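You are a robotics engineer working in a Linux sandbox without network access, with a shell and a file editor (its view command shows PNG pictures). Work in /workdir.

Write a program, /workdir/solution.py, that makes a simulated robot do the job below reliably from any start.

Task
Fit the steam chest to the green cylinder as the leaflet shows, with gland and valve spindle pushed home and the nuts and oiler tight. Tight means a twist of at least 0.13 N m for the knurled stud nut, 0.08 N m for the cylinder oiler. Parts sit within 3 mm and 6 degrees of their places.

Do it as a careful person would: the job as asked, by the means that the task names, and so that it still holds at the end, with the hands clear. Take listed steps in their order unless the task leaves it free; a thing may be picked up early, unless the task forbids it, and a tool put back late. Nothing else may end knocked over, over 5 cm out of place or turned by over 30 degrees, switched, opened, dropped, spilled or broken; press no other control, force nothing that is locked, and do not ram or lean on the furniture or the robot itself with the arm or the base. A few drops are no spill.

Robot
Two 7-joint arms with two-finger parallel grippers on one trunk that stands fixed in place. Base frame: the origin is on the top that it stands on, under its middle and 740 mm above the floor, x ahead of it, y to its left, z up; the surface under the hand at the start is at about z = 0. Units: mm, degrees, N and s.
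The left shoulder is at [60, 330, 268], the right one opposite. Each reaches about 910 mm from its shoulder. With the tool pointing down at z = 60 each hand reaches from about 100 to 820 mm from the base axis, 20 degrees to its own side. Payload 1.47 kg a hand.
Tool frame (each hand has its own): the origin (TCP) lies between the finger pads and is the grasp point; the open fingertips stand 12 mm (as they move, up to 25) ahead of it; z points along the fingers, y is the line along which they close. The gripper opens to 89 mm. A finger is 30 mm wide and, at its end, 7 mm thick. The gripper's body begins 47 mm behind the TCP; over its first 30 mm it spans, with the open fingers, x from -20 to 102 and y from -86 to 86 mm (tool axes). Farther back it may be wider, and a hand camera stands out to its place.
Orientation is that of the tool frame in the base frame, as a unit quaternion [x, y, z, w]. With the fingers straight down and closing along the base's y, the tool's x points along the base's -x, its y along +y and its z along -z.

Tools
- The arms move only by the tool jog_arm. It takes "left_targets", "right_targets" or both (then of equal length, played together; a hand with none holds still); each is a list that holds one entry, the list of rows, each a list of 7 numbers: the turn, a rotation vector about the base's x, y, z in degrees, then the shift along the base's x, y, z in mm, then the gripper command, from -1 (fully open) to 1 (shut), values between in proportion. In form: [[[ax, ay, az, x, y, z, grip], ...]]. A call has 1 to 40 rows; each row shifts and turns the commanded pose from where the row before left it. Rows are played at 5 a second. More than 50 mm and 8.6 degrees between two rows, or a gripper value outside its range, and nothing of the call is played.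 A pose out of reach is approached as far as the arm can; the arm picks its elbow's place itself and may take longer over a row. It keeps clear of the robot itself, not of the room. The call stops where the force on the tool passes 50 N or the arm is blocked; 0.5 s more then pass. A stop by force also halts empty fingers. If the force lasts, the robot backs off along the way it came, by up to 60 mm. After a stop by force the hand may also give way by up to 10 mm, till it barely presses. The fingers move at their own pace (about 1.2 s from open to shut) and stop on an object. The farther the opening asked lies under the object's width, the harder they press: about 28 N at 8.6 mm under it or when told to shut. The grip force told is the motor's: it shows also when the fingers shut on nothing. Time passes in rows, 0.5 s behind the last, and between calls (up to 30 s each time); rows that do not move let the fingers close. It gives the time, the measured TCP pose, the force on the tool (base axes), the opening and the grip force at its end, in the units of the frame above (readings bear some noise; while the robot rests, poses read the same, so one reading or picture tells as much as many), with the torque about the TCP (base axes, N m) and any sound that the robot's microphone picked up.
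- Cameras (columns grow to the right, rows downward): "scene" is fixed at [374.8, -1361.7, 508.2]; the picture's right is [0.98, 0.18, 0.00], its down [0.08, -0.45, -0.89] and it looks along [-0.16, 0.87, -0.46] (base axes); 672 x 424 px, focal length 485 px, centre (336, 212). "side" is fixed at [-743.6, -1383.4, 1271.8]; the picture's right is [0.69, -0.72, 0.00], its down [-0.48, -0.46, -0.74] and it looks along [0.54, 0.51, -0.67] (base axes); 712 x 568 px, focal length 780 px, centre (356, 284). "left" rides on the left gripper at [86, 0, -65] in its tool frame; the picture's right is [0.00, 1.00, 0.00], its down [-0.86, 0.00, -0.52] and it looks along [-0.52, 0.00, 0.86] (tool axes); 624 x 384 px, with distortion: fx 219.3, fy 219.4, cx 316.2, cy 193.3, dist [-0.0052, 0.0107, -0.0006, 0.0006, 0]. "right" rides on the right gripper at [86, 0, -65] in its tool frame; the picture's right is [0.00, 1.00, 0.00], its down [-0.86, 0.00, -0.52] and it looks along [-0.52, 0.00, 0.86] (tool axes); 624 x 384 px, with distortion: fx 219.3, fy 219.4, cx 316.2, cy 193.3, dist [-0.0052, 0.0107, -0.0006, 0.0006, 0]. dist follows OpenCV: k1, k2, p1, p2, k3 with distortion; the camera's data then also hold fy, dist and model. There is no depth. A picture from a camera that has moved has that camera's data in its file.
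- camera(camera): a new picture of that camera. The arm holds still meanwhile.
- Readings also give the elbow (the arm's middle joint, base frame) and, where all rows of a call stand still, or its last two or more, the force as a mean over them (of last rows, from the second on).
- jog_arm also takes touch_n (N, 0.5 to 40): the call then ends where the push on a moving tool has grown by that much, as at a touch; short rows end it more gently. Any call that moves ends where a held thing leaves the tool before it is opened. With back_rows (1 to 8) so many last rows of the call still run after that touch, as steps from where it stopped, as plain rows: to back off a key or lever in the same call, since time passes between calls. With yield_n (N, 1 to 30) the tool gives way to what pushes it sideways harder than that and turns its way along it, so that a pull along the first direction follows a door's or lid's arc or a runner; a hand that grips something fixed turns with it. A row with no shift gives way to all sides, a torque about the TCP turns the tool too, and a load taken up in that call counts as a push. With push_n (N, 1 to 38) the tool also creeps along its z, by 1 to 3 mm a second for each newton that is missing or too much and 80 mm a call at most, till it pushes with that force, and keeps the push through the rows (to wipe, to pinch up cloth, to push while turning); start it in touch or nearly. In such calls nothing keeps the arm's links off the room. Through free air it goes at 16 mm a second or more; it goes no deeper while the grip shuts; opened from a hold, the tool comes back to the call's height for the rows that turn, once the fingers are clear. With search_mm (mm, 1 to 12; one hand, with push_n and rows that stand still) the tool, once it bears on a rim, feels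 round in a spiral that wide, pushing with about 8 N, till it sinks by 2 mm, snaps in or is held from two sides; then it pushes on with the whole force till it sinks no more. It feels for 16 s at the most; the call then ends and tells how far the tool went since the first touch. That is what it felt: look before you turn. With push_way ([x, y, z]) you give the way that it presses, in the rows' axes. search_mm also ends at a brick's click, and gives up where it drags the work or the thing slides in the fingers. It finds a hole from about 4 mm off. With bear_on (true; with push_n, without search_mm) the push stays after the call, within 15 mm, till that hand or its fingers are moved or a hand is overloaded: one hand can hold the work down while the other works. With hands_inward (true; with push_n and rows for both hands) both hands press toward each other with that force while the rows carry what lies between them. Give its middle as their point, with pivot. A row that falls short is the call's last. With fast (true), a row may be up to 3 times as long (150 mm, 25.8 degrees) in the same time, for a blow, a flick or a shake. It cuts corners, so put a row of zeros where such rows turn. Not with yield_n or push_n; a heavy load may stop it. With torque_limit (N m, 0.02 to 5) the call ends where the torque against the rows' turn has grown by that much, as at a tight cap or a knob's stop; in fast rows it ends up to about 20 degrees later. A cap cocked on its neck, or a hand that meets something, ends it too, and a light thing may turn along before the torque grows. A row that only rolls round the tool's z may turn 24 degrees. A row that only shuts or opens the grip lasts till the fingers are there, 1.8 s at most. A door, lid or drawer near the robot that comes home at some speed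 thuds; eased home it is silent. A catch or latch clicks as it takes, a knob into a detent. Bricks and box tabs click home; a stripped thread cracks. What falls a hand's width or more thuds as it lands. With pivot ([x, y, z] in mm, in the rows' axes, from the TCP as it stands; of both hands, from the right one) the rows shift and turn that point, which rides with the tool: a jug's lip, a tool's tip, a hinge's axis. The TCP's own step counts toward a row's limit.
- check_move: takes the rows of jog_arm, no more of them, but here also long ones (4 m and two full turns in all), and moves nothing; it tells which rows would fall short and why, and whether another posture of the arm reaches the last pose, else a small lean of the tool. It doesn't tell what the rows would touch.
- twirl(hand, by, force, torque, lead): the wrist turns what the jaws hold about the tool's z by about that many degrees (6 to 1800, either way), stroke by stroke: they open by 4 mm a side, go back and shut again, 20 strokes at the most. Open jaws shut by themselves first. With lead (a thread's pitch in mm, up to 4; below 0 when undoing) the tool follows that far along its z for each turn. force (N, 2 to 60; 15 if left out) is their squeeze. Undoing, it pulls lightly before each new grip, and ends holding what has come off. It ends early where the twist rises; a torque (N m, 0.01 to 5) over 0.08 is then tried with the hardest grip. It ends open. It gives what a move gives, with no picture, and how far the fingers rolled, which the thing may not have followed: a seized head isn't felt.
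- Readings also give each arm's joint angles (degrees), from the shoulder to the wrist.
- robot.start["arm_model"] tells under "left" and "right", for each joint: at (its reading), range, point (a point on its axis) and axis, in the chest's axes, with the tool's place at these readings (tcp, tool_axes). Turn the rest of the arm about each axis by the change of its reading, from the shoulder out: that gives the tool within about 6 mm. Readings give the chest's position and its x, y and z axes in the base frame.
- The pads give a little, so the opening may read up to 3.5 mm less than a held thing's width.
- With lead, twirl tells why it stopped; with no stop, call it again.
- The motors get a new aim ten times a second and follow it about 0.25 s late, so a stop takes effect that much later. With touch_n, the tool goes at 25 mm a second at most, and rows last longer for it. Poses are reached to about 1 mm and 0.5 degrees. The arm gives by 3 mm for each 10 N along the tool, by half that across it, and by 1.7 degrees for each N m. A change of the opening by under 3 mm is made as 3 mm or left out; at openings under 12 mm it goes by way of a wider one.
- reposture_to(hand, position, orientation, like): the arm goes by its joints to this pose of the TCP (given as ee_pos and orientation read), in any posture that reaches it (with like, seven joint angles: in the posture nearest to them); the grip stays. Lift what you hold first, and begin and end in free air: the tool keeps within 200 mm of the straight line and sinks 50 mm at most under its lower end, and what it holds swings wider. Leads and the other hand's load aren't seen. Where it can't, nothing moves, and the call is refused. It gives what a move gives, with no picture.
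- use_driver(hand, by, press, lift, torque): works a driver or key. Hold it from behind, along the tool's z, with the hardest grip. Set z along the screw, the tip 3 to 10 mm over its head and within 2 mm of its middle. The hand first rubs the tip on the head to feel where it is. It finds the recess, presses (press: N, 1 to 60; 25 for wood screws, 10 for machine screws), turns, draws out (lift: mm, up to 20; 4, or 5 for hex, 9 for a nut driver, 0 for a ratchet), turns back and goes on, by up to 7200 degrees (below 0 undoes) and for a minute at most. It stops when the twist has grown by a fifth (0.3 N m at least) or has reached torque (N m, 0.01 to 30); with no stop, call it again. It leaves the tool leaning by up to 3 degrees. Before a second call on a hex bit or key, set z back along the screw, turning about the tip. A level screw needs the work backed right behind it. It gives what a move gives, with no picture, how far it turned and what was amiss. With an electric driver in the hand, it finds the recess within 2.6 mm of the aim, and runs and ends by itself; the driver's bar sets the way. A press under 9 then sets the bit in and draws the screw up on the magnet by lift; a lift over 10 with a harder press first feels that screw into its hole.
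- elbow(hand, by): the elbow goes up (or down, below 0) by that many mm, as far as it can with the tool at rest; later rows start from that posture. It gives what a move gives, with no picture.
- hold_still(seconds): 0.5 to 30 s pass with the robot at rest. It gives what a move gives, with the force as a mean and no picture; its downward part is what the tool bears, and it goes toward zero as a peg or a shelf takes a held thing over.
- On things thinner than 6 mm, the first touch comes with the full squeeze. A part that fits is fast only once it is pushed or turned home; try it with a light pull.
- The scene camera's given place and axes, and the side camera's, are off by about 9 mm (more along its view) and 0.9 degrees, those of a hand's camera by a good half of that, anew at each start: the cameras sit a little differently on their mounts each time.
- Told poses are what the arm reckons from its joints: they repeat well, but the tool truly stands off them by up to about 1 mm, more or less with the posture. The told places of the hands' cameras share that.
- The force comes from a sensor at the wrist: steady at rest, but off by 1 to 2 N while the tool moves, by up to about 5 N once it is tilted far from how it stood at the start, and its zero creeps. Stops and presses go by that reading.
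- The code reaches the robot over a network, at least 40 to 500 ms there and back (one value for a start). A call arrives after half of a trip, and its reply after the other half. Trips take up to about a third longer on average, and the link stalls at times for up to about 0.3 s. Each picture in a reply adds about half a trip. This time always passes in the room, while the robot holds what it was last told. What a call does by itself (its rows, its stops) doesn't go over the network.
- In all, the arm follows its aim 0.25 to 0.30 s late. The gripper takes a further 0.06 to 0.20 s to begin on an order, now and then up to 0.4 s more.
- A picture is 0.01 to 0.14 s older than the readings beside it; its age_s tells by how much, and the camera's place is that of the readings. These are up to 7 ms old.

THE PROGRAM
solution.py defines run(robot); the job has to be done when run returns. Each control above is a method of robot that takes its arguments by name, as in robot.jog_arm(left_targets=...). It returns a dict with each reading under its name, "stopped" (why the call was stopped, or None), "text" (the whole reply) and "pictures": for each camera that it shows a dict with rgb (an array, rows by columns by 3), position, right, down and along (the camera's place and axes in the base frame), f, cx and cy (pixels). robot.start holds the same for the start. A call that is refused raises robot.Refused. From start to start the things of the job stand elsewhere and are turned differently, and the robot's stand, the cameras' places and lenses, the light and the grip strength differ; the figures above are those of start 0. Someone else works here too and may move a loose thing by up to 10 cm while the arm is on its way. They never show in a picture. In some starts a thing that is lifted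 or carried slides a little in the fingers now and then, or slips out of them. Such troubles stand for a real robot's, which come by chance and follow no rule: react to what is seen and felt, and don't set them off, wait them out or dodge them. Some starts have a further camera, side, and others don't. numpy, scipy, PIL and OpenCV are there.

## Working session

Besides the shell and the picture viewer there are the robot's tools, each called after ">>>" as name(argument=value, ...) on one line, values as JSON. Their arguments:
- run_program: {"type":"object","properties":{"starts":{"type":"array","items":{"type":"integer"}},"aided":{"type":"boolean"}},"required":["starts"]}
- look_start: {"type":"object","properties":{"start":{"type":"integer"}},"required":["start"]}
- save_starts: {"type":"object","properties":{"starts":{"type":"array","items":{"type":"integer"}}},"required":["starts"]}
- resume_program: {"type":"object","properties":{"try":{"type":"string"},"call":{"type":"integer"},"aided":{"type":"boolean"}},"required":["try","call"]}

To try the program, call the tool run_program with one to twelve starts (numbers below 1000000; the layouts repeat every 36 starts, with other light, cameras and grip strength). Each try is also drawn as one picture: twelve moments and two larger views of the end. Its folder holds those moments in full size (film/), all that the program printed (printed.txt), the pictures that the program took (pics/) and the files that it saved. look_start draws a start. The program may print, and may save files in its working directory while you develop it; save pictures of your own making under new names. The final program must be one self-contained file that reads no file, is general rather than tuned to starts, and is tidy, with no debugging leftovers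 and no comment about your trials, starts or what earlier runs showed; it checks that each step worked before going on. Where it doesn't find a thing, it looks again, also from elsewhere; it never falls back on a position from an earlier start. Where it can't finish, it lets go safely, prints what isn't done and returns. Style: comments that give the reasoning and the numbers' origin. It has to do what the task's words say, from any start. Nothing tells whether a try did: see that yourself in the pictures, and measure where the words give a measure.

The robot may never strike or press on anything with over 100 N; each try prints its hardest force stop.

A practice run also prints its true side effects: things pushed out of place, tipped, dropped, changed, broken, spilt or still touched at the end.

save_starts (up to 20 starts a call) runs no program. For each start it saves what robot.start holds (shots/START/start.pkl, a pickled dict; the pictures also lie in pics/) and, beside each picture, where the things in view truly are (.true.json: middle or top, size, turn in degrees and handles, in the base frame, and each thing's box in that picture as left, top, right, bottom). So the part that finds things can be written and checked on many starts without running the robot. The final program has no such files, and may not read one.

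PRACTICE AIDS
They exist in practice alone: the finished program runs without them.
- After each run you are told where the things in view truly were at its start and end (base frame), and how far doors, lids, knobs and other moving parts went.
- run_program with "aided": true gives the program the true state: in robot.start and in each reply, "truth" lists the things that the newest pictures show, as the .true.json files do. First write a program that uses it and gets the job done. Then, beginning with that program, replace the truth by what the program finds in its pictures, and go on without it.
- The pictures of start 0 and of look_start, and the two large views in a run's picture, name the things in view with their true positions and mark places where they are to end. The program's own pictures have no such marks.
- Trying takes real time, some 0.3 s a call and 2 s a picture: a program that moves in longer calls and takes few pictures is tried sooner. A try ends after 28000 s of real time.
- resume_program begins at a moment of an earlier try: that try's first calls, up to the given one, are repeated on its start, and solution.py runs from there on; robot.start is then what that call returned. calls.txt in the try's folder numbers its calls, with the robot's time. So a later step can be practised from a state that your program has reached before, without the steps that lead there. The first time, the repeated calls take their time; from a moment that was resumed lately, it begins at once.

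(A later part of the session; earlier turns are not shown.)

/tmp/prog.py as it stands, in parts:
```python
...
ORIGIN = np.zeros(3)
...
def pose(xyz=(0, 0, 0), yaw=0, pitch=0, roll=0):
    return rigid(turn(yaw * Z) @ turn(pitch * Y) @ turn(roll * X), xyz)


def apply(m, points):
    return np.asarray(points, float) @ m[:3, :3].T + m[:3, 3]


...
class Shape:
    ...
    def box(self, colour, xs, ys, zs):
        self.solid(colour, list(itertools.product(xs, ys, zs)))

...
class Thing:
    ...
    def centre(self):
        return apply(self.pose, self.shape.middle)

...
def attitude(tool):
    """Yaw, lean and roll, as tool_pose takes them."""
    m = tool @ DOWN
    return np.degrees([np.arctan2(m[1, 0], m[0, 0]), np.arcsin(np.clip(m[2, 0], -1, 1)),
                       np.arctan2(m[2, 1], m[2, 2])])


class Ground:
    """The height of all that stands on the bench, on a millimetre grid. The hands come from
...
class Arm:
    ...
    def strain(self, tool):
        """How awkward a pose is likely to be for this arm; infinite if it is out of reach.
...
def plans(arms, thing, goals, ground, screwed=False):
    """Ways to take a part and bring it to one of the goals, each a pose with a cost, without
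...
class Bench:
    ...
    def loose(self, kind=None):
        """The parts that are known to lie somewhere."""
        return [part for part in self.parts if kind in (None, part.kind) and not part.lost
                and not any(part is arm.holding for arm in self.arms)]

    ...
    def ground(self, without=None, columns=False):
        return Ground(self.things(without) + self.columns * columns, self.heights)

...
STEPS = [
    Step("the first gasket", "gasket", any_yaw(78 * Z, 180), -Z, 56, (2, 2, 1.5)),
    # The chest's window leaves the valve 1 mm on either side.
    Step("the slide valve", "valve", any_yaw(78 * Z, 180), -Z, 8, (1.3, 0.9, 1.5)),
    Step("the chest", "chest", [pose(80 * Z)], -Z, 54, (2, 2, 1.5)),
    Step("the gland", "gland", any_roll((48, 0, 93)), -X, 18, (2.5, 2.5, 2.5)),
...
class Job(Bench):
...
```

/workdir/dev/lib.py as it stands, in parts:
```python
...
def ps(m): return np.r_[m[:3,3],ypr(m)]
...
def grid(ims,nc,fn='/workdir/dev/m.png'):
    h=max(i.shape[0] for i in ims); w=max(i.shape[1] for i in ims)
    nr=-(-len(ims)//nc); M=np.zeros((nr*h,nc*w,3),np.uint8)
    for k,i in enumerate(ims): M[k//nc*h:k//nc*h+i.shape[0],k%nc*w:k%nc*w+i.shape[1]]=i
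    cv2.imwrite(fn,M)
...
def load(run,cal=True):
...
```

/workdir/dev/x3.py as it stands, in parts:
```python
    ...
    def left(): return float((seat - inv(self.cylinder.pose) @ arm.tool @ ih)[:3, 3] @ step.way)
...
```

```bash
cd /workdir; cat src/c_find.py
```

```text
# ------------------------------------------------------------------------------------------
# Finding the parts
# ------------------------------------------------------------------------------------------
COUNTS = {"cylinder": 1, "gasket": 2, "valve": 1, "chest": 1, "gland": 1, "spindle": 1,
          "cover": 1, "nut": 4, "oiler": 1}
KEY_COLOUR = {"cylinder": "steel", "gasket": "copper", "valve": "bronze", "chest": "steel",
              "gland": "brass", "spindle": "steel", "cover": "green", "nut": "brass",
              "oiler": "brass"}
STANDS = {"gasket": "rack", "spindle": "rest"}


def lying(kind, pitch=0, roll=0):
    """A part's pose when it lies on the mat, tipped that way."""
    at = pose(pitch=pitch, roll=roll)
    return moved(at, -apply(at, SHAPES[kind].corners)[:, 2].min() * Z)


# How each part can lie, and after how many degrees of yaw it looks the same again. The first
# way is the one in which it is laid out; it may come to lie in the others later.
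RESTING = {
    "cylinder": [(pose(), 360)],
    "gasket": [(pose(20 * Z), 180), (pose(), 180)],
    "valve": [(pose(), 180), (lying("valve", roll=90), 360), (lying("valve", 90), 360),
              (lying("valve", roll=180), 180)],
    "chest": [(pose(), 180), (lying("chest", roll=90), 360), (lying("chest", 90), 360)],
    "gland": [(lying("gland"), 360), (lying("gland", 90), 60)],
    "spindle": [(pose(25 * Z), 360), (lying("spindle", -2.5), 360)],
    "cover": [(pose(), 180), (lying("cover", roll=149), 360), (lying("cover", 160), 360),
              (lying("cover", 90), 360)],
    "nut": [(pose(), 1), (lying("nut", 90), 180)],
    "oiler": [(lying("oiler", 86), 360), (pose(), 1)],
}


def scale(view, thing):
    """Pixels per millimetre at a thing."""
    return view.focal[0] / max(apply(inv(view.camera), thing.centre)[2], 30)


def silhouette(view, thing, unhidden, border):
    """A thing drawn on a cutout of the picture with a border of some millimetres: the colours'
    numbers, which of those pixels show, and the cutout's slices."""
    pixels = view.pixels(apply(thing.pose, thing.shape.corners))
    border = border * scale(view, thing) + 2
    low = np.clip(pixels.min(0) - border, 0, view.size - 1).astype(int)
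    high = np.clip(pixels.max(0) + border, low + 1, view.size).astype(int)
    canvas = np.zeros((high - low)[::-1], np.uint8)
    view.paint(thing, canvas, low)
    cutout = slice(low[1], high[1]), slice(low[0], high[0])
    return canvas, unhidden[cutout], cutout


def likeness(view, thing, unhidden):
    """How well a thing's colours fill its outline and end there, from 0 to 1. Small patches
    count for more than their area, as it is they that tell one end from the other."""
    canvas, shows, cutout = silhouette(view, thing, unhidden, 6)
    total, weights = 0.0, 1e-6
    for number, colour in enumerate(COLOURS[1:], 2):
        mine = shows & (canvas == number)
        if mine.any():
            seen, area = view.colours[colour][cutout], mine.sum()
            spilt = seen[shows & (canvas == 0)].sum() * (colour == KEY_COLOUR.get(thing.kind))
            total += np.sqrt(area) * seen[mine].sum() / (area + spilt)
            weights += np.sqrt(area)
    return float(total / weights)


def share_in_sight(view, thing, others):
    return view.shows(apply(thing.pose, thing.shape.skin[::3]), others).mean()


def on_our_mat(view, thing, unhidden):
    """The other kits on the bench and the leaflet's drawings have the same colours, but
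    they are not surrounded by the blue mat."""
    canvas, shows, cutout = silhouette(view, thing, unhidden, 25)
    around = shows & (canvas == 0)
    return around.any() and view.colours["mat"][cutout][around].mean() > 0.3


def blobs(view, colour, unhidden):
    """The middle and the area of each patch of a colour."""
    mask = ((view.colours[colour] > 0.4) & unhidden).astype(np.uint8)
    _, _, stats, middles = cv2.connectedComponentsWithStats(mask)
    return [(middle, area) for middle, area in zip(middles[1:], stats[1:, 4]) if area > 30]


def lay_on(view, thing, middle, unhidden):
    """Shift a thing along the bench until its key colour has its middle at a pixel. Returns
    the area that this colour then covers."""
    area = 0
    for _ in range(2):
        canvas, shows, cutout = silhouette(view, thing, unhidden, 0)
        rows, columns = np.nonzero(shows & (canvas == COLOURS.index(KEY_COLOUR[thing.kind]) + 1))
        area = len(rows)
        if area:
            now = columns.mean() + cutout[1].start, rows.mean() + cutout[0].start
            level = thing.centre[2]
            thing.pose = moved(thing.pose, view.on_level(middle, level) - view.on_level(now, level))
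    return area


def nudge(view, thing, unhidden):
    """Shift and turn a thing for as long as its colours fit better."""
    step, best = 0.08 * thing.shape.radius, likeness(view, thing, unhidden)
    for own_shift, yaw in ((X, 0), (Y, 0), (ORIGIN, 4), (X, 0), (Y, 0)):
        for sign in (-1, 1):
            for _ in range(5):
                shift = turn(heading(thing.pose[:, 0]) * Z) @ own_shift * step * sign
                trial = thing.at(pose(thing.centre + shift, sign * yaw) @ pose(-thing.centre)
                                 @ thing.pose)
                score = likeness(view, trial, unhidden)
                if score <= best:
                    break
                best, thing.pose = score, trial.pose


def sliding(thing, shift=2.0, degrees=3.0, rise=0.0):
    """The motions of a thing that rests on something level, in the form that fit_edges takes."""
    back, middle = thing.pose[:3, :3].T, thing.shape.middle
    up = back @ Z
    return np.array([np.r_[shift * back @ X, ORIGIN], np.r_[shift * back @ Y, ORIGIN],
                     np.r_[rise * up, ORIGIN],
                     np.r_[np.radians(degrees) * np.cross(middle, up), degrees * up]]).T


def sharpen(view, thing, others=()):
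    """Take a thing's pose from where its colours put it to where its edges are."""
    pixel = 1 / scale(view, thing)
    reach = 3 * pixel + 0.06 * thing.shape.radius
    view.scan(thing, lattice((X, reach, 0.75 * pixel), (Y, reach, 0.75 * pixel)),
              lattice((Z, 9, 3)), others)
    fit_edges([view], {thing: sliding(thing)}, others, reaches=(2, 1.5))


def stand_agrees(view, thing, known):
    """A gasket or the spindle lies raised if, and only if, there is wood under it."""
    if thing.kind not in STANDS:
        return True
    level = RESTING[thing.kind][0][0][2, 3]
    stand = Thing(STANDS[thing.kind], pose((*thing.pose[:2, 3], level), heading(thing.pose[:, 0])))
    return (likeness(view, stand, view.unhidden([thing, *known])) > 0.25) == on_stand(thing)


def on_stand(thing):
    return thing.kind in STANDS and 15 < thing.pose[2, 3] < 30


def perched(thing):
    """Whether a part lies on or against something other than the mat or its stand."""
    return not any(angle_between(thing.pose[2, :3], resting[2, :3]) < 1
                   and abs(thing.pose[2, 3] - resting[2, 3]) < 0.5
                   for resting, _ in RESTING[thing.kind])


def find(view, kinds, known=(), as_laid_out=False):
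    """The parts of these kinds that a view shows, other than the known things. A true match
    scores 1.3 to 1.9 for colours and edges together; chance matches stay below."""
    unhidden, found = view.unhidden(known), []
    patches = {colour: blobs(view, colour, unhidden) for colour in map(KEY_COLOUR.get, kinds)}
    for kind in kinds:
        for (middle, area), (way, (resting, period)) in itertools.product(
                patches[KEY_COLOUR[kind]], enumerate(RESTING[kind][:1 if as_laid_out else None])):
            centre = apply(resting, SHAPES[kind].middle)
            spot = view.on_level(middle, centre[2])
            tries = [Thing(kind, pose(spot, yaw) @ pose(-centre) @ resting)
                     for yaw in range(0, period, 8 if kind == "spindle" else 15)]
            if norm(spot - view.camera[:3, 3]) > 520 \
                    or not 0.35 < lay_on(view, tries[0], middle, unhidden) / area < 3.5:
                continue
            for thing in tries[1:]:
                lay_on(view, thing, middle, unhidden)
            tries.sort(key=lambda thing: -likeness(view, thing, unhidden))
            if likeness(view, tries[0], unhidden) < 0.3 or not on_our_mat(view, tries[0], unhidden):
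                continue
            # The colours of the likeliest may fit nearly as well when turned; the edges decide.
            turned = [t for t in tries if norm(difference(t.pose, tries[0].pose)[1]) > 50]
            for thing in [tries[0]] + turned[:1]:
                nudge(view, thing, unhidden)
                sharpen(view, thing, known)
                colours, edges = likeness(view, thing, unhidden), view.support(thing, known)
                thing.score = colours + edges - 0.05 * (way > 0)
                if thing.score > 1.1 and edges > 0.35 and stand_agrees(view, thing, known) \
                        and share_in_sight(view, thing, known) > 0.6:
                    found.append(thing)
    return best_apart(found)


def overlap(a, b):
    """Whether one thing's middle lies within the other, or within 8 mm of it."""
    def within(thing, point):
        own, corners = apply(inv(thing.pose), point), thing.shape.corners
        return (own > corners.min(0) - 8).all() and (own < corners.max(0) + 8).all()
    return within(a, np.r_[b.centre[:2], a.centre[2]]) or within(b, np.r_[a.centre[:2], b.centre[2]])


def best_apart(things):
    """Of things that claim the same spot, only the one with the best score. A piece of a large
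    part can pass for a small part, so size counts too."""
    kept = []
    for thing in sorted(things, key=lambda t: -t.score - 0.004 * t.shape.radius):
        if not any(overlap(thing, other) for other in kept):
            kept.append(thing)
    return kept


def evidence(view, known):
    """For each colour's number, how much each pixel speaks for an unknown thing of that colour,
    rather than for the mat or a known thing. A known thing may hide it, so it counts less."""
    canvas = np.zeros(view.rgb.shape[:2], np.uint8)
    for thing in sorted(known, key=lambda t: t.centre[2]):
        if apply(inv(view.camera), thing.centre)[2] > 0:
            view.paint(thing, canvas)
    seen = np.array([view.colours["mat"], np.maximum(view.colours["steel"], 0.5)]
                    + [view.colours[colour] for colour in COLOURS[1:]], np.float32)
    expected = np.max([cv2.dilate((canvas == number).astype(np.uint8), np.ones((3, 3))) * picture
                       for number, picture in enumerate(seen)], 0)
    gain = np.maximum(seen - expected - 0.15, np.where(canvas > 0, -0.25, -0.8))
    return (gain * (view.unhidden() & view.inside(np.indices(view.size).T))).astype(np.float32)


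def look_up(view, gain, numbers, points):
    column, row = np.moveaxis(np.clip(view.pixels(points) + 0.5, 0, view.size - 1).astype(int), -1, 0)
    return gain[numbers, row, column]


def likely_places(views, gains, shape, around):
    """The four places within 180 mm where the views agree best on an unexplained patch of a
    shape's size, in each of its main colours."""
    places = lattice((X, 180, 6), (Y, 180, 6), (Z, 78, 6)) + (*around[:2], 82)
    numbers = np.flatnonzero(np.bincount(shape.surface[2]) > 0.1 * len(shape.surface[2]))
    votes = np.zeros(len(places))
    for view, gain in zip(views, gains):
        blur = 0.4 * shape.radius * view.focal[0] / 220
        patches = np.array([cv2.GaussianBlur(g, (0, 0), blur) - cv2.GaussianBlur(g, (0, 0), 3 * blur)
                            for g in np.maximum(gain[numbers], 0)])
        vote = look_up(view, patches, np.arange(len(numbers))[:, None], places)
        votes += np.sqrt(np.maximum(vote, 0)).prod(0) ** (1 / len(numbers))
    chosen = []
    for _ in range(4):
        chosen.append(places[votes.argmax()])
        votes[norm(places - chosen[-1], axis=1) < shape.radius + 10] = 0
    return np.array(chosen)


def colour_fit(views, gains, shape, rotations, centres):
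    """For many poses at once: the evidence that the shape covers, per usual area of it."""
    points, normals, numbers, shown = shape.surface
    points = (points - shape.middle) @ rotations.transpose(0, 2, 1) + centres[:, None]
    total = 0
    for view, gain in zip(views, gains):
        eye = unit(np.einsum("hji,hj->hi", rotations, view.camera[:3, 3] - centres))
        areas = np.maximum(eye @ normals.T, 0) * shown[(eye @ DIRECTIONS.T).argmax(1)]
        total += 4 * (areas * look_up(view, gain, numbers, points)).mean(1)
    return total / len(views)


def evolve(views, gains, shape, rotations, places, axes):
    """Start from each rotation near one of the places, and improve the best 24 of these poses
    by random changes that grow smaller, turning about the given axes only. Returns those poses
    and their colour_fit, the best first."""
    rng, kept, brood = np.random.default_rng(0), 24, 24
    size = 2 + 0.12 * shape.radius
    centres = rng.choice(places, len(rotations)) + size * rng.normal(size=(len(rotations), 3))
    best = np.argsort(-colour_fit(views, gains, shape, rotations, centres))[:kept]
    for spread in np.geomspace(1, 0.1, 14):
        shifts, turns = spread * rng.normal(size=(2, kept * brood, 3)) \
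            * (np.arange(kept * brood) % brood > 0)[:, None]
        centres = centres[best].repeat(brood, 0) + 0.7 * size * shifts
        rotations = Rotation.from_rotvec(12 * turns * axes, degrees=True).as_matrix() \
            @ rotations[best].repeat(brood, 0)
        scores = colour_fit(views, gains, shape, rotations, centres)
        best = scores.reshape(kept, brood).argmax(1) + brood * np.arange(kept)
    return [(rigid(rotations[i], centres[i]) @ pose(-shape.middle), scores[i])
            for i in sorted(best, key=lambda i: -scores[i])]


def make_out(views, kind, around, known):
    """Find a part that may have fallen anyhow, from views from several sides; None if they
    don't show it. It is taken to lie in one of its usual ways unless another fits clearly better."""
    shape, gains = SHAPES[kind], [evidence(view, known) for view in views]
    places, found = likely_places(views, gains, shape, around), []
    searches = [(np.array([turn(yaw * Z) @ at[:3, :3] for yaw in np.arange(0, 360, 0.6)]), Z)
                for at in {at[2, :3].tobytes(): at for at, _ in RESTING[kind]}.values()]
    for rotations, axes in searches + [(Rotation.random(4000, random_state=0).as_matrix(), X + Y + Z)]:
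        level, tried = axes is Z, []
        for at, colours in evolve(views, gains, shape, rotations, places, axes):
            if len(tried) < (2 if level else 5) and colours > 0.1 and all(
                    norm(np.r_[difference(at, other)]) > 12 for other in tried):
                tried.append(at)
                thing = Thing(kind, at)
                if kind == "gasket" and at[2, 2] < 0:       # it is the same on both sides
                    thing.pose = at @ pose(2 * Z, roll=180)
                fit_edges(views, {thing: sliding(thing, rise=2) if level else [2, 2, 2, 4, 4, 4]},
                          known, reaches=(5, 4, 3, 2, 1.5))
                for resting, _ in RESTING[kind] if level else ():
                    drop = thing.pose[2, 3] - resting[2, 3]
                    if angle_between(thing.pose[2, :3], resting[2, :3]) < 1 and abs(drop) < 2.5:
                        thing.pose = moved(thing.pose, -drop * Z)
                edges = np.mean(sorted(view.support(thing, known) for view in views)[-2:])
                colours = colour_fit(views, gains, shape, thing.pose[None, :3, :3],
                                     thing.centre[None])[0]
                thing.score = edges + colours + 0.08 * level + 0.08 * (not perched(thing))
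                thing.detail = (edges, colours, level)
                if edges > 0.4 and colours > 0.1:
                    found.append(thing)
    make_out.found = found
    return max(found, key=lambda thing: thing.score, default=None)


def rod_end(views, cylinder):
    """1 if the piston rod is at the cylinder's +x end, -1 if at the other. It leaves the end
    cover through a brass nut."""
    votes = sum(end * view.sample("brass", apply(cylinder.pose, [(63 * end, 0, 51)])).sum()
                for view in views for end in (-1, 1))
    return 1 if votes >= 0 else -1


def bore_end(view, chest, others=()):
    """1 if the view shows the chest's bore at its +x end, -1 if at the other, 0 if it can't
    tell. The bore is a grey patch, 12.4 mm wide, in one of the two green end faces."""
    eye = apply(inv(chest.pose), view.camera[:3, 3])
    end = int(np.sign(eye[0]))
    middle = np.array([end * PLATE[0], 0, 13])
    bore, beside = (apply(chest.pose, [middle + (0, y, z) for y in ys for z in (-2, 0, 2)])
                    for ys in ((-3, 0, 3), (-16, -13, 13, 16)))
    height = 12.4 * end * unit(eye - middle)[0] * scale(view, chest)
    if height < 4 or not view.shows(np.vstack([bore, beside]),
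                                    [other for other in others if other is not chest]).all():
        return 0
    bore, beside = view.sample("green", bore).mean(), view.sample("green", beside).mean()
    return 0 if beside < 0.8 else end if bore < 0.4 else -end if bore > 0.9 else 0


def map_the_rest(views, things):
    """Heights, on Ground's grid, of what stands on the bench besides the known things.

    Whatever no view shows as bare mat is an obstacle. The large pale ones are leaflets, which
    lean back from their front edge and rise by 1.4 mm for each millimetre. The others are
    pieces of other kits, about 30 mm high."""
    cell = 5
    grid = np.moveaxis(np.indices(Ground.SIZE // cell), 0, -1) * cell + Ground.CORNER + cell / 2
    points = np.dstack([grid, np.zeros(grid.shape[:2])])
    looked_at, blue, green, pale = np.zeros((4, *grid.shape[:2]), np.uint8)
    for view in views:
        pixels = view.pixels(points)
        column, row = np.moveaxis(np.clip(pixels.round().astype(int), 0, view.size - 1), -1, 0)
        shows = view.inside(pixels) & view.unhidden()[row, column] \
            & (norm(points - view.camera[:3, 3], axis=2) < 640)
        looked_at |= shows
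        for seen, colour in ((blue, "mat"), (green, "green"), (pale, "steel")):
            mask = cv2.erode((view.colours[colour] > 0.4).astype(np.uint8), np.ones((3, 3)))
            _, labels, stats, _ = cv2.connectedComponentsWithStats(mask)
            seen |= shows & ((labels > 0) & (stats[labels, 4] > 1500))[row, column]
    known = (Ground(things).height(points) > 0).astype(np.uint8)
    # Closing by 100 mm bridges the drawings; opening by as much leaves nothing but leaflets.
    paper = cv2.morphologyEx(pale & ~blue & ~known & (grid[..., 0] > 280), cv2.MORPH_CLOSE,
                             np.ones((21, 21))) & ~blue
    paper = cv2.morphologyEx(paper, cv2.MORPH_OPEN, np.ones((15, 21)))
    heights = np.minimum(1.4 * cell * np.cumsum(np.maximum.accumulate(paper), 0), 200)
    # A part also hides a strip of mat beside it, which is no obstacle.
    pieces = looked_at & ~blue & ~green & ~cv2.dilate(known, np.ones((11, 11)))
    pieces = cv2.morphologyEx(pieces, cv2.MORPH_OPEN, np.ones((3, 3))) * (grid[..., 0] > 0)
    heights = np.maximum(cv2.dilate(heights, np.ones((3, 3))), 30 * pieces)
    return np.kron(heights, np.ones((cell, cell))).astype(np.float32)
```

```bash
cd /workdir; for r in 17 8 44 20 15 14; do echo "--- $r"; grep -E "^=====|SETBACK" runs/045_start$r/log.txt | cut -c1-130 | head -30; ls runs/045_start$r/*.pkl | grep "/s" | tr '\n' ' '; done
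```

```text
--- 17
===== 1 the first gasket cpu 0 real 0
===== 2 the slide valve cpu 35 real 289
   # SETBACK neither arm can get at the valve
===== 2 the slide valve cpu 377 real 1616
   # SETBACK neither arm can get at the valve
===== 2 the slide valve cpu 640 real 2517
   # SETBACK neither arm can get at the valve
===== 2 the slide valve cpu 910 real 3849
   # SETBACK neither arm can get at the valve
===== 2 the slide valve cpu 1182 real 5156
   # SETBACK neither arm can get at the valve
===== 2 the slide valve cpu 1470 real 6137
   # SETBACK neither arm can get at the valve
===== 2 the slide valve cpu 1727 real 6847
   # SETBACK neither arm can get at the valve
===== 2 the slide valve cpu 1982 real 7476
   # SETBACK neither arm can get at the valve
===== 2 the slide valve cpu 2236 real 8139
   # SETBACK neither arm can get at the valve
===== 2 the slide valve cpu 2486 real 8779
   # SETBACK neither arm can get at the valve
runs/045_start17/s02_105.pkl runs/045_start17/s02_117.pkl runs/045_start17/s02_129.pkl runs/045_start17/s02_141.pkl runs/045_start17/s02_153.pkl runs/045_start17/s02_165.pkl runs/045_start17/s02_177.pkl runs/045_start17/s02_189.pkl runs/045_start17/s02_79.pkl runs/045_start17/s02_93.pkl --- 8
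===== 1 the first gasket cpu 1 real 0
===== 2 the slide valve cpu 37 real 282
   # SETBACK the valve is not in its place
===== 2 the slide valve cpu 42 real 340
===== 3 the chest cpu 45 real 375
===== 4 the gland cpu 47 real 436
   # SETBACK the gland slipped out of the fingers
===== 4 the gland cpu 91 real 631
===== 5 the valve spindle cpu 101 real 766
===== 6 the second gasket cpu 103 real 871
===== 7 the cover cpu 167 real 1706
   # SETBACK neither arm can get at the cover
===== 7 the cover cpu 416 real 2599
   # SETBACK neither arm can get at the cover
===== 7 the cover cpu 676 real 3739
   # SETBACK neither arm can get at the cover
===== 7 the cover cpu 930 real 4814
   # SETBACK neither arm can get at the cover
===== 7 the cover cpu 1210 real 5833
   # SETBACK neither arm can get at the cover
===== 7 the cover cpu 1467 real 6502
   # SETBACK neither arm can get at the cover
===== 7 the cover cpu 1706 real 6996
   # SETBACK neither arm can get at the cover
===== 7 the cover cpu 1957 real 7525
   # SETBACK neither arm can get at the cover
===== 7 the cover cpu 2207 real 8076
   # SETBACK neither arm can get at the cover
===== 7 the cover cpu 2450 real 8641
   # SETBACK neither arm can get at the cover
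runs/045_start8/s02_104.pkl runs/045_start8/s02_75.pkl runs/045_start8/s03_126.pkl runs/045_start8/s04_157.pkl runs/045_start8/s04_170.pkl runs/045_start8/s05_216.pkl runs/045_start8/s06_248.pkl runs/045_start8/s07_280.pkl --- 44
===== 1 the first gasket cpu 1 real 0
===== 2 the slide valve cpu 37 real 281
===== 3 the chest cpu 42 real 340
===== 4 the gland cpu 44 real 400
===== 5 the valve spindle cpu 102 real 712
===== 6 the second gasket cpu 105 real 827
===== 7 the cover cpu 165 real 1677
   # SETBACK neither arm can get at the cover
===== 7 the cover cpu 418 real 2541
   # SETBACK neither arm can get at the cover
===== 7 the cover cpu 679 real 3706
   # SETBACK neither arm can get at the cover
===== 7 the cover cpu 938 real 4786
   # SETBACK neither arm can get at the cover
===== 7 the cover cpu 1221 real 5852
   # SETBACK neither arm can get at the cover
===== 7 the cover cpu 1480 real 6524
   # SETBACK neither arm can get at the cover
===== 7 the cover cpu 1720 real 7022
   # SETBACK neither arm can get at the cover
===== 7 the cover cpu 1971 real 7572
   # SETBACK neither arm can get at the cover
===== 7 the cover cpu 2226 real 8132
   # SETBACK neither arm can get at the cover
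===== 7 the cover cpu 2472 real 8664
   # SETBACK neither arm can get at the cover
runs/045_start44/s02_74.pkl runs/045_start44/s03_102.pkl runs/045_start44/s04_133.pkl runs/045_start44/s05_179.pkl runs/045_start44/s06_213.pkl runs/045_start44/s07_247.pkl --- 20
===== 1 the first gasket cpu 1 real 0
===== 2 the slide valve cpu 34 real 281
===== 3 the chest cpu 178 real 771
===== 4 the gland cpu 179 real 841
   # SETBACK the gland slipped out of the fingers
===== 4 the gland cpu 181 real 860
runs/045_start20/s02_79.pkl runs/045_start20/s03_127.pkl runs/045_start20/s04_158.pkl runs/045_start20/s04_169.pkl --- 15
===== 1 the first gasket cpu 0 real 0
===== 2 the slide valve cpu 35 real 280
   # SETBACK the valve is not in its place
===== 2 the slide valve cpu 39 real 324
===== 3 the chest cpu 43 real 361
   # SETBACK the chest slipped out of the fingers
===== 3 the chest cpu 51 real 400
   # SETBACK the fingers did not get hold of the chest
===== 3 the chest cpu 68 real 507
   # SETBACK the chest catches on its way in
===== 3 the chest cpu 83 real 780
===== 4 the gland cpu 85 real 851
runs/045_start15/s02_103.pkl runs/045_start15/s02_79.pkl runs/045_start15/s03_124.pkl runs/045_start15/s03_138.pkl runs/045_start15/s03_168.pkl runs/045_start15/s04_290.pkl --- 14
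===== 1 the first gasket cpu 1 real 0
===== 2 the slide valve cpu 34 real 275
   # SETBACK the valve is not in its place
===== 2 the slide valve cpu 37 real 325
   # SETBACK the valve is not in its place
===== 2 the slide valve cpu 41 real 371
===== 3 the chest cpu 43 real 408
===== 4 the gland cpu 46 real 501
===== 5 the valve spindle cpu 49 real 607
runs/045_start14/s02_101.pkl runs/045_start14/s02_125.pkl runs/045_start14/s02_71.pkl runs/045_start14/s03_146.pkl runs/045_start14/s04_179.pkl runs/045_start14/s05_217.pkl 
```

```bash
cd /workdir; cat dev/q8.py; cat dev/u1.py; cat dev/ed.py; ls shots | tr '\n' ' '
```

```text
from lib import *
import lay
class FR:
    def __init__(s,st): s.start=st
S={'gasket':any_yaw(pose(78*Z),180),'valve':any_yaw(pose(78*Z),180),'chest':[pose(80*Z)],'gland':[pose((48,0,93),roll=r) for r in range(0,360,60)],'spindle':[pose((62,0,93),roll=r) for r in range(0,360,60)],'cover':any_yaw(pose(108*Z),180),'nut':any_yaw(pose((40,21.5,116)),30),'oiler':any_yaw(pose(124*Z),30)}
for s in map(int,sys.argv[1:]):
    job=Job(FR(pickle.load(open(f'/workdir/shots/{s}/start.pkl','rb')))); T=[x for x in map(from_truth,lay.things(s)) if x]
    c=[t for t in T if t.kind=='cylinder']
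    if not c: continue
    job.cylinder=c[0]; job.parts=[t for t in T if t.kind!='cylinder']; out=[]
    for p in job.parts: job.now_lies(p,p.pose)
    for a in job.arms: a.parked=True
    for kind in S:
        for p in job.loose(kind):
            t0=time.time(); goals=[(job.cylinder.pose@x,0) for x in S[kind]]; pl=next(plans(job.arms,p,goals,job.ground(p,True),kind in('nut','oiler')),None); tag=''
            if pl is None:
                got={}
                def fake(part,places,screwed=False): got['p']=next(plans(job.arms,part,places,job.ground(part,True)),None); got['c']=[c for a,c in places if got['p'] and a is got['p'].goal]; raise Setback
                job.pick_up=fake
                try: job.rearrange(p,goals,kind in('nut','oiler'))
                except Setback: pass
                pl=got['p']; tag='RE%s'%got['c']
            if pl is None: out.append(f'{kind} NONE'); continue
            tip=apply(pl.grip,tip_reach(pl.width)*Z)
            out.append(f"{kind[:4]}{tag} {pl.arm.side[0]} l{attitude(p.pose@pl.grip)[1]:.0f}/{attitude(pl.goal@pl.grip)[1]:.0f} tip{tip.round().astype(int)} g{(pl.opening-pl.width)/2:.0f}"+(f" up{pl.lift:.1f}" if pl.lift else '')+(f" {time.time()-t0:.0f}s" if time.time()-t0>1 else ''))
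            if kind in('gasket','valve','chest','gland','spindle','cover') and p is job.loose(kind)[-1]: p.seat=S[kind][0]; p.pose=job.cylinder.pose@p.seat
    print(s,'; '.join(out))
from lib import *
import lay
ims=[]
for s in range(36):
    T=lay.things(s); im=np.full((260,200,3),255,np.uint8); k=1/3.
    c=[t for t in T if t['name']=='green cylinder']; y0=c[0]['centre'][1] if c else 0
    P=lambda x,y:(int((x+40)*k),int(130-(y-y0)*k))
    for x,y in((0,0),(60,330),(60,-330)): cv2.circle(im,P(x,y),int(52*k),(150,150,150),-1)
    for t in filter(None,map(from_truth,T)):
        col={'cylinder':(0,120,0),'gasket':(40,90,220),'valve':(30,60,120),'chest':(90,90,90),'gland':(200,0,200),'spindle':(200,100,0),'cover':(0,200,0),'nut':(0,190,230),'oiler':(0,0,255)}[t.kind]
        for _,C,_ in t.shape.solids: cv2.fillConvexPoly(im,cv2.convexHull(np.array([P(*p[:2]) for p in apply(t.pose,C)])),col)
    cv2.putText(im,f'{s} y{y0:.0f}',(110,14),0,.45,(0,0,0),1,16); cv2.rectangle(im,(0,0),(199,259),(0,0,0)); ims.append(im)
grid(ims,9)
def sub(f,a,b,n=1):
    f='/workdir/src/'+f; s=open(f).read(); assert a in s,(f,a); open(f,'w').write(s.replace(a,b,n))
def between(f,a,b,new):
    f='/workdir/src/'+f; s=open(f).read(); i=s.index(a); j=s.index(b,i) if b else len(s); open(f,'w').write(s[:i]+new+s[j:])
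A,B,C,D,E,F,G='a_shapes.py b_edges.py c_find.py d_motion.py e_plan.py f_job.py g_steps.py'.split()
0 1 10 11 12 13 14 15 16 17 18 19 2 20 21 22 23 24 25 26 27 28 29 3 30 31 32 33 34 35 4 5 6 7 8 9 
```

```bash
cd /workdir/dev; cat >> lib.py <<'EOF'
def state(run,name):
    f=glob.glob(f'/workdir/runs/{run}/{name}*.pkl'); f.sort(key=lambda x:int(x.split('_')[-1][:-4])); st=pickle.load(open(f[0],'rb'))
    job=Job.__new__(Job); job.arms=[]
    for side,d in zip(('left','right'),st['arms']):
        a=Arm.__new__(Arm); a.__dict__.update(d); a.side=side; a.holding=a.in_hand=a.way_out=a.taken_from=None; a.calibrated=True; job.arms.append(a)
    job.left,job.right=job.arms; job.columns=[Thing("column", pose(foot * (1, 1, 0))) for foot in (job.left.shoulder, job.right.shoulder, ORIGIN)]
    job.cylinder=Thing('cylinder',st['cyl']); job.parts=[]; job.fitted=[]; job.stands=[Thing(k,p) for k,p in st['stands']]; job.searches=0; job.ready=True
    for k,p,lost,s,sd in st['parts']:
        t=Thing(k,p); t.lost=lost; t.step=None if s is None else STEPS[s]; t.stand=None if sd is None else job.stands[sd]; (job.parts if s is None else job.fitted).append(t)
    job.heights=np.kron(st['heights'],np.ones((5,5))).astype(np.float32); job.bore_known=st['bore']
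    return job
def tp(m): return np.r_[m[:3,3],attitude(m)]
def hmap(job,box=(-100,700,-800,500),k=1):
    z=job.ground(columns=True).z; c=Ground.CORNER; z=z[box[0]-c[0]:box[1]-c[0],box[2]-c[1]:box[3]-c[1]]
    im=cv2.applyColorMap(np.clip(np.sqrt(z/200)*255,0,255).astype(np.uint8),cv2.COLORMAP_TURBO)[::-1,::-1].copy()
    for t in job.loose():
        cv2.putText(im,t.kind[:4],(int(box[3]-t.centre[1]),int(box[1]-t.centre[0])),0,.4,(255,255,255),1,16)
    return cv2.resize(im,None,fx=k,fy=k,interpolation=cv2.INTER_AREA)
EOF
cat > z1.py <<'EOF'
from lib import *
ims=[]
for run,s in (('045_start17','s02'),('045_start8','s07')):
    j=state(run,s); print(ps(j.cylinder.pose))
    for p in j.parts: print(p.kind,ps(p.pose),p.lost)
    ims.append(hmap(j,(-100,600,-800,400),0.8))
grid(ims,1)
EOF
python z1.py; ./L 045_start17 2 180 | head -20
```

```text
[ 297.28 -184.08    0.09  -89.78    0.06    0.  ]
gasket [115.37  67.31  20.    83.79   0.     0.  ] False
cover [443.    34.54  -0.    99.89   0.     0.  ] False
nut [ 387.06 -114.08    0.     -9.      0.      0.  ] False
chest [ 175.27 -113.43    0.    151.12    0.      0.  ] False
valve [ 177.19 -263.78    0.    125.05    0.      0.  ] False
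nut [ 151.84 -197.05    0.      1.      0.      0.  ] False
nut [ 272.99 -497.4     0.      9.      0.      0.  ] False
nut [450.65 -82.71   0.    14.     0.     0.  ] False
oiler [ 371.19 -258.33   11.08  -80.51   86.      0.  ] False
gland [ 436.62 -399.12    9.96   38.57    0.      0.  ] False
spindle [ 185.38 -506.27   25.    -68.75    0.      0.  ] False
[296.6   15.84   0.1  -89.91   0.02   0.  ]
cover [ 91.13  98.6    0.   126.88   0.     0.  ] False
nut [375.53 -69.79   0.    -3.     0.     0.  ] False
nut [410.92 145.36  -0.    -3.     0.     0.  ] False
nut [200.94 -66.99   0.     6.     0.     0.  ] False
oiler [ 286.45 -145.06   11.08  -47.06   86.     -0.  ] False
nut [ 265.25 -304.57    0.      9.      0.      0.  ] False
===== 2 the slide valve cpu 35 real 289
80 check right 13 right hand would fall short: row 13 (row 13: the arm would meet the robot's body; short by 16.0 mm and 0.0 degrees; no clear posture reaches the last pose from he
81 check right 8 right hand would fall short: row 7,8 (row 7: the arm would meet the robot's body; short by 14.0 mm and 0.0 degrees; no clear posture reaches the last pose from her
82 check right 13 right hand would fall short: row 12,13 (row 12: the arm would meet the robot's body; short by 14.0 mm and 0.0 degrees; no clear posture reaches the last pose from
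83 check right 14 right hand would fall short: row 13,14 (row 13: the arm would meet the robot's body; short by 12.0 mm and 0.0 degrees; no clear posture reaches the last pose from
84 check right 7 right hand would fall short: row 6,7 (row 6: the arm would meet the robot's body; short by 63.0 mm and 0.0 degrees; no clear posture reaches the last pose from her
85 check right 14 right hand would fall short: row 13,14 (row 13: the arm would meet the robot's body; short by 41.0 mm and 0.0 degrees; no clear posture reaches the last pose from
87 266s r 20 [ 159.5 -690. 299.8 119.9 0.1 0.1] e [-0.5 0. -0.2] F [-0.2,0.1,-0.4] T [-0.02,-0.02,-0.01] w 88.8 J7 1.8 el 546 
88 check left 19 left hand would fall short: row 17,18,19 (row 17: the arm is stretched; short by 42.0 mm and 12.0 degrees; no clear posture reaches the last pose from here)
89 check left 19 left hand would fall short: row 17,18,19 (row 17: the arm would meet the other arm; short by 53.0 mm and 0.0 degrees; no clear posture reaches the last pose from h
90 check left 24 left hand would fall short: row 22,23,24 (row 22: the arm is stretched; short by 43.0 mm and 12.0 degrees; no clear posture reaches the last pose from here)
91 check left 19 left hand would fall short: row 16,17,18,19 (row 16: joint 7 at its end (1 is at the shoulder); short by 5.0 mm and 2.0 degrees; no clear posture reaches the last 
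92 check left 24 left hand would fall short: row 22,23,24 (row 22: the arm would meet the other arm; short by 55.0 mm and 0.0 degrees; no clear posture reaches the last pose from h
93 check left 18 left hand would fall short: row 16,17,18 (row 16: the arm would meet the other arm; short by 53.0 mm and 0.0 degrees; no clear posture reaches the last pose from h
 # SETBACK neither arm can get at the valve
===== 2 the slide valve cpu 377 real 1616
94 check right 17 right hand would fall short: row 16,17 (row 16: the arm would meet the robot's body; short by 6.0 mm and 0.0 degrees; no clear posture reaches the last pose from 
95 check right 17 right hand would fall short: row 16,17 (row 16: the arm would meet the robot's body; short by 14.0 mm and 0.0 degrees; no clear posture reaches the last pose from
96 check right 11 right hand would fall short: row 10,11 (row 10: the arm would meet the robot's body; short by 15.0 mm and 0.0 degrees; no clear posture reaches the last pose from
97 check right 17 right hand would fall short: row 16,17 (row 16: the arm would meet the robot's body; short by 12.0 mm and 0.0 degrees; no clear posture reaches the last pose from
```

View /workdir/dev/m.png

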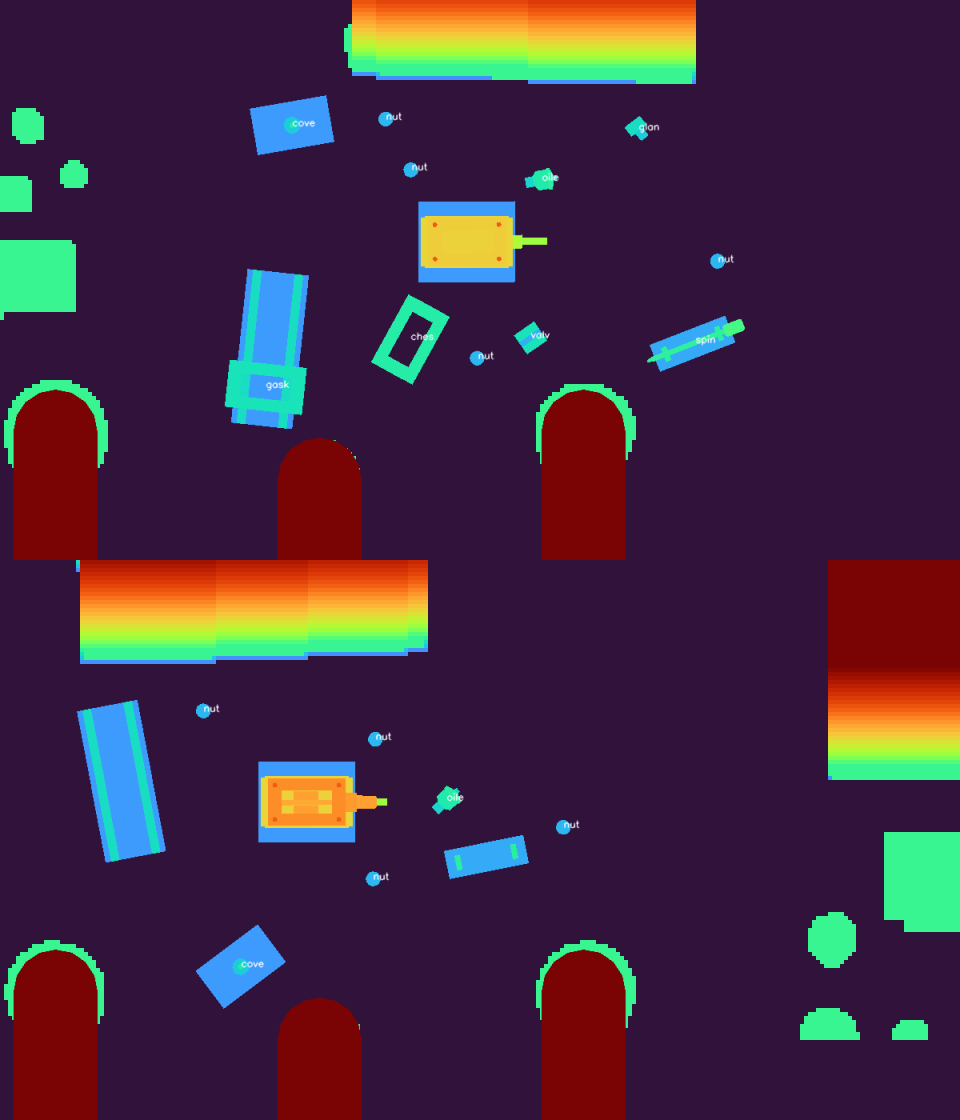

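```bash
cd /workdir/dev; cat > z2.py <<'EOF'
from lib import *
run,s,kind=sys.argv[1:4]
j=state(run,s); p=[p for p in j.parts if p.kind==kind][0]; step=[x for x in STEPS if x.kind==kind][0]
goals=[(j.cylinder.pose@x,0) for x in step.seats]
t=time.time(); k=0
for pl in plans(j.arms,p,goals,j.ground(p,True),step.twist>0):
    tool=p.pose@pl.grip; print(pl.arm.side,tp(tool),'goal',tp(pl.goal@pl.grip),pl.opening,pl.lift,'wrist',apply(tool,(0,0,-247))-pl.arm.shoulder,round(pl.arm.strain(tool))); k+=1
    if k>40: break
print(time.time()-t)
EOF
python z2.py 045_start17 s02 valve; python z2.py 045_start8 s07 cover; ./L 045_start8 7 330 | head -12; python - <<'EOF'
import pickle,numpy as np
np.set_printoptions(precision=2,suppress=True,linewidth=170)
s=pickle.load(open('/workdir/shots/0/start.pkl','rb'))
for k,v in s['arm_model']['right'].items(): print(k,np.array(v))
print(s['text'][:1500])
EOF
```

```text
10.825701236724854
4.407708644866943
===== 7 the cover cpu 167 real 1706
 # SETBACK neither arm can get at the cover
===== 7 the cover cpu 416 real 2599
 # SETBACK neither arm can get at the cover
===== 7 the cover cpu 676 real 3739
 # SETBACK neither arm can get at the cover
===== 7 the cover cpu 930 real 4814
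 # SETBACK neither arm can get at the cover
===== 7 the cover cpu 1210 real 5833
 # SETBACK neither arm can get at the cover
===== 7 the cover cpu 1467 real 6502
 # SETBACK neither arm can get at the cover
at [-87.52 -15.21  -1.15 121.02  -0.3   74.19  91.47]
range [[-175.  175.]
 [-116.  118.]
 [-175.  175.]
 [  -3.  181.]
 [-175.  175.]
 [ -95.  178.]
 [-175.  175.]]
point [[  60.  -330.     0. ]
 [  60.  -330.     0. ]
 [  56.7 -253.2  282.8]
 [  57.8 -303.9  296.5]
 [  66.3 -654.4  277.8]
 [  66.3 -654.4  277.8]
 [  68.2 -730.4  180.8]]
axis [[ 0.    0.    1.  ]
 [ 1.    0.04  0.  ]
 [-0.01  0.26  0.96]
 [ 1.    0.02  0.01]
 [ 0.02 -0.96 -0.27]
 [ 1.    0.03  0.  ]
 [ 0.    0.   -1.  ]]
slides [False False False False False False False]
tcp [  68.3 -730.4   31. ]
tool_axes [[-1.  0. -0.]
 [ 0.  1.  0.]
 [ 0.  0. -1.]]
clock: 0.0
left_ee_pos: [523.8, -20.5, 285.8]
left_orientation: [0.0, 1.0, 0.0, 0.0]
left_force: [0.0, 0.0, 0.0]
left_wrist_torque: [0.0, 0.0, 0.0]
left_width: 88.8
left_grasp_force: 0.3
left_joint angles: [26.2, 21.6, 14.0, 79.9, -5.2, 79.1, -139.7]
left_elbow: [194.0, 250.0, 521.9]
right_ee_pos: [68.4, -730.4, 298.8]
right_orientation: [0.0, 1.0, 0.0, 0.0]
right_force: [0.0, 0.0, 0.0]
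right_wrist_torque: [0.0, 0.0, 0.0]
right_width: 88.8
right_grasp_force: 0.0
right_joint angles: [-87.5, -15.2, -1.2, 121.0, -0.3, 74.2, 91.5]
right_elbow: [58.1, -304.2, 565.1]
chest position: [0.1, 0.1, 267.9]
chest axes: [[1.0, 0.0, 0.0], [0.0, 1.0, 0.0], [0.0, 0.0, 1.0]]
```

```bash
cd /workdir; grep -h "check" runs/044_start44/log.txt runs/042_start8/log.txt runs/043_start8/log.txt | grep -v "every row" | cut -c1-200 | head -20; grep -n "grasp cover" runs/04[234]_start{8,44}/log.txt 2>/dev/null; grep -rh "another posture\|lean" runs/*/log.txt | cut -c1-260 | sed 's/^[0-9]* //' | sort | uniq | shuf -n 12 --random-source=<(yes)
```

```text
407 check left 6 left hand would fall short: row 4, 6 (row 4: the arm would meet the robot's body; short by 10.0 mm and 0.0 degrees; another posture of the arm reaches the last pose)
408 check left 10 left hand would fall short: row 10 (row 10: joint 4 at its end (1 is at the shoulder); short by 54.0 mm and 0.0 degrees; another posture of the arm reaches the last pose)
409 check left 11 left hand would fall short: row 9, 10, 11 (row 9: the arm would meet the robot's body; short by 46.0 mm and 3.0 degrees; another posture of the arm reaches the last pose)
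check right 14 right hand would fall short: row 12, 13, 14 (row 12: joint 1, 7 at its end (1 is at the shoulder); short by 97.0 mm and 12.0 degrees; another posture of the arm reaches t
check right 12 right hand would fall short: row 11, 12 (row 11: the arm would meet the robot's body; short by 56.0 mm and 0.0 degrees; another posture of the arm reaches the last pose)
check right 18 right hand would fall short: row 17, 18 (row 17: the arm would meet the robot's body; short by 81.0 mm and 0.0 degrees; another posture of the arm reaches the last pose)
check right 8 right hand would fall short: row 8 (row 8: the arm would meet the robot's body; short by 58.0 mm and 1.0 degrees; another posture of the arm reaches the last pose)
check right 13 right hand would fall short: row 12, 13 (row 12: the arm would meet the robot's body; short by 78.0 mm and 0.0 degrees; another posture of the arm reaches the last pose)
check right 10 right hand would fall short: row 9, 10 (row 9: the arm would meet the robot's body; short by 40.0 mm and 0.0 degrees; another posture of the arm reaches the last pose)
check right 1 right hand would fall short: row 1 (row 1: joint 4, 7 at its end (1 is at the shoulder); short by 19.0 mm and 0.0 degrees; another posture of the arm reaches the last pos
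738s jog_a r 14 {'touch_n': 6} [103.1  81.6  27.4 -52.6 -55.2   0.4] e [-2.  -0.6  1.2] F [-0.2, -0.2, 0.3] T [-0.01, -0.05, 0.01] w 71.5 J7 -15.0  ['the right forearm leant on something, up to 19 N']
check right 1 right hand would fall short: row 1 (row 1: joint 4, 7 at its end (1 is at the shoulder); short by 17.0 mm and 0.0 degrees; another posture of the arm reaches the last pos
check right 9 right hand would fall short: row 9 (row 9: the arm would meet the robot's body; short by 54.0 mm and 0.0 degrees; another posture of the arm reaches the last pose)
check right 10 right hand would fall short: row 9, 10 (row 9: joint 1, 2 at its end (1 is at the shoulder); short by 21.0 mm and 0.0 degrees; another posture of the arm reaches the last
check left 21 left hand would fall short: row 19 (row 19: the arm is stretched; short by 40.0 mm and 5.0 degrees; another posture of the arm reaches the last pose)
```

View /workdir/start0/pics/000_side.png

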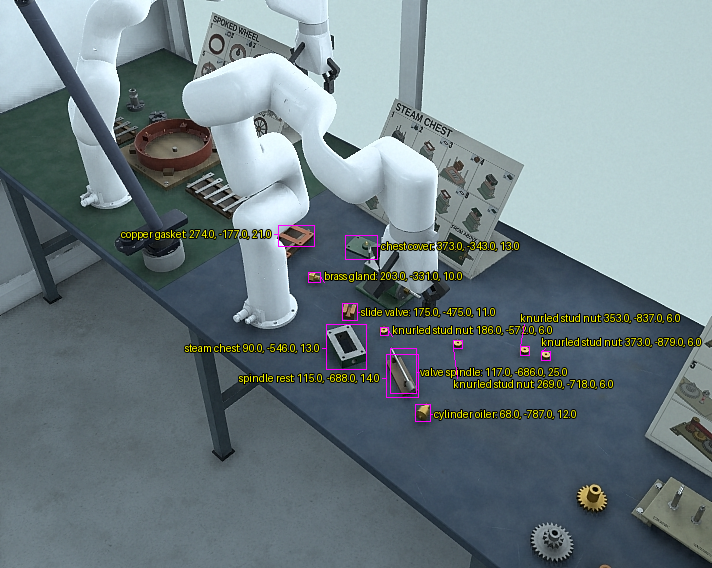

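```bash
cd /workdir; grep -rh "leant\|passed its limit" runs/*/log.txt | cut -c1-220 | tail -12; grep -rh "fall short" runs/*/log.txt | sed 's/.*(row [0-9]*: //; s/short by [0-9.]* mm and [0-9.]* degrees;//' | cut -c1-90 | sed 's/; *no clear.*/ NONE/; s/; *another.*/ OTHER/' | sort | uniq -c | sort -rn | head -30
```

```text
268 914s jog_a r 1  [ 316.9  -23.2  153.9 -106.6   -0.6    0.2] e [ 2.5  3.1 14.9] F [2.7, 3.1, 7.3] T [0.15, -0.12, 0.04] w 0.0 J7 -26.6 stopped in row 1 (right hand): the force on the tool passed its limit at 191 N (th
417 704s jog_a r 14 {'touch_n': 6} [101.8  81.2  28.8 -53.1 -55.2  -0. ] e [-3.  -1.   2.6] F [-0.3, 0.1, 0.3] T [-0.03, -0.05, 0.02] w 71.5 J7 -14.8  ['the right forearm leant on something, up to 17 N']
418 704s jog_a r 1  [101.9  81.8  28.6 -53.1 -55.4   0. ] e [ 0.1  0.6 -0.2] F [-0.2, 0.0, 0.2] T [-0.02, -0.03, 0.02] w 83.5 J7 -14.6  ['the right forearm leant on something, up to 19 N']
419 706s jog_a r 3  [105.3  82.1  36.4 -53.7 -55.2  -0.1] e [ 3.5  0.9 -2.4] F [-0.2, 0.0, 0.3] T [-0.01, -0.04, 0.01] w 83.5 J7 -14.7  ['the right forearm leant on something, up to 19 N']
425 721s jog_a r 14 {'touch_n': 6} [102.   82.2  28.3 -53.3 -55.1  -0.2] e [-3.1 -0.1  2.1] F [0.0, -0.1, 0.3] T [-0.01, -0.02, 0.04] w 71.5 J7 -14.5  ['the right forearm leant on something, up to 19 N']
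426 722s jog_a r 1  [102.5  82.1  27.9 -53.1 -55.3  -0.4] e [ 0.5 -0.1 -0.4] F [-0.1, -0.1, -0.1] T [0.03, 0.0, 0.02] w 83.5 J7 -16.0  ['the right forearm leant on something, up to 17 N']
427 723s jog_a r 3  [105.6  82.5  36.7 -53.2 -55.    0.2] e [ 3.6  0.3 -1.6] F [-0.3, 0.0, 0.1] T [0.0, -0.03, 0.01] w 83.5 J7 -14.8  ['the right forearm leant on something, up to 11 N']
434 738s jog_a r 14 {'touch_n': 6} [103.1  81.6  27.4 -52.6 -55.2   0.4] e [-2.  -0.6  1.2] F [-0.2, -0.2, 0.3] T [-0.01, -0.05, 0.01] w 71.5 J7 -15.0  ['the right forearm leant on something, up to 19 N']
435 740s jog_a r 1  [105.5  81.6  26.2 -53.7 -54.8  -0.2] e [ 0.8 -0.5 -0.2] F [0.0, -0.2, 1.8] T [-0.08, 0.01, 0.06] w 58.0 J7 -14.4  ['the right forearm leant on something, up to 12 N']
436 741s jog_a r 3  [107.2  81.9  33.1 -53.4 -54.6   0.1] e [ 2.5 -0.2 -1.3] F [0.0, 0.2, -3.2] T [-0.09, -0.06, 0.04] w 58.0 J7 -14.6  ['the right forearm leant on something, up to 8 N']
     66 the arm would meet the robot's body OTHER
     66 the arm would meet the robot's body NONE
     33 the arm would meet the other arm NONE
     20 the arm is stretched NONE
     14 the arm is stretched OTHER
     14 joint 4, 7 at its end (1 is at the shoulder) OTHER
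     11 joint 7 at its end (1 is at the shoulder) NONE
      7 joint 1, 2 at its end (1 is at the shoulder) OTHER
      4 joint 2, 4 at its end (1 is at the shoulder) NONE
      4 joint 1, 7 at its end (1 is at the shoulder) OTHER
      2 the arm would meet the other arm OTHER
      1 joint 4 at its end (1 is at the shoulder) OTHER
      1 joint 3, 7 at its end (1 is at the shoulder) OTHER
      1 joint 2, 4 at its end (1 is at the shoulder) OTHER
      1 joint 1, 5 at its end (1 is at the shoulder); short by 1.0 mm a
```

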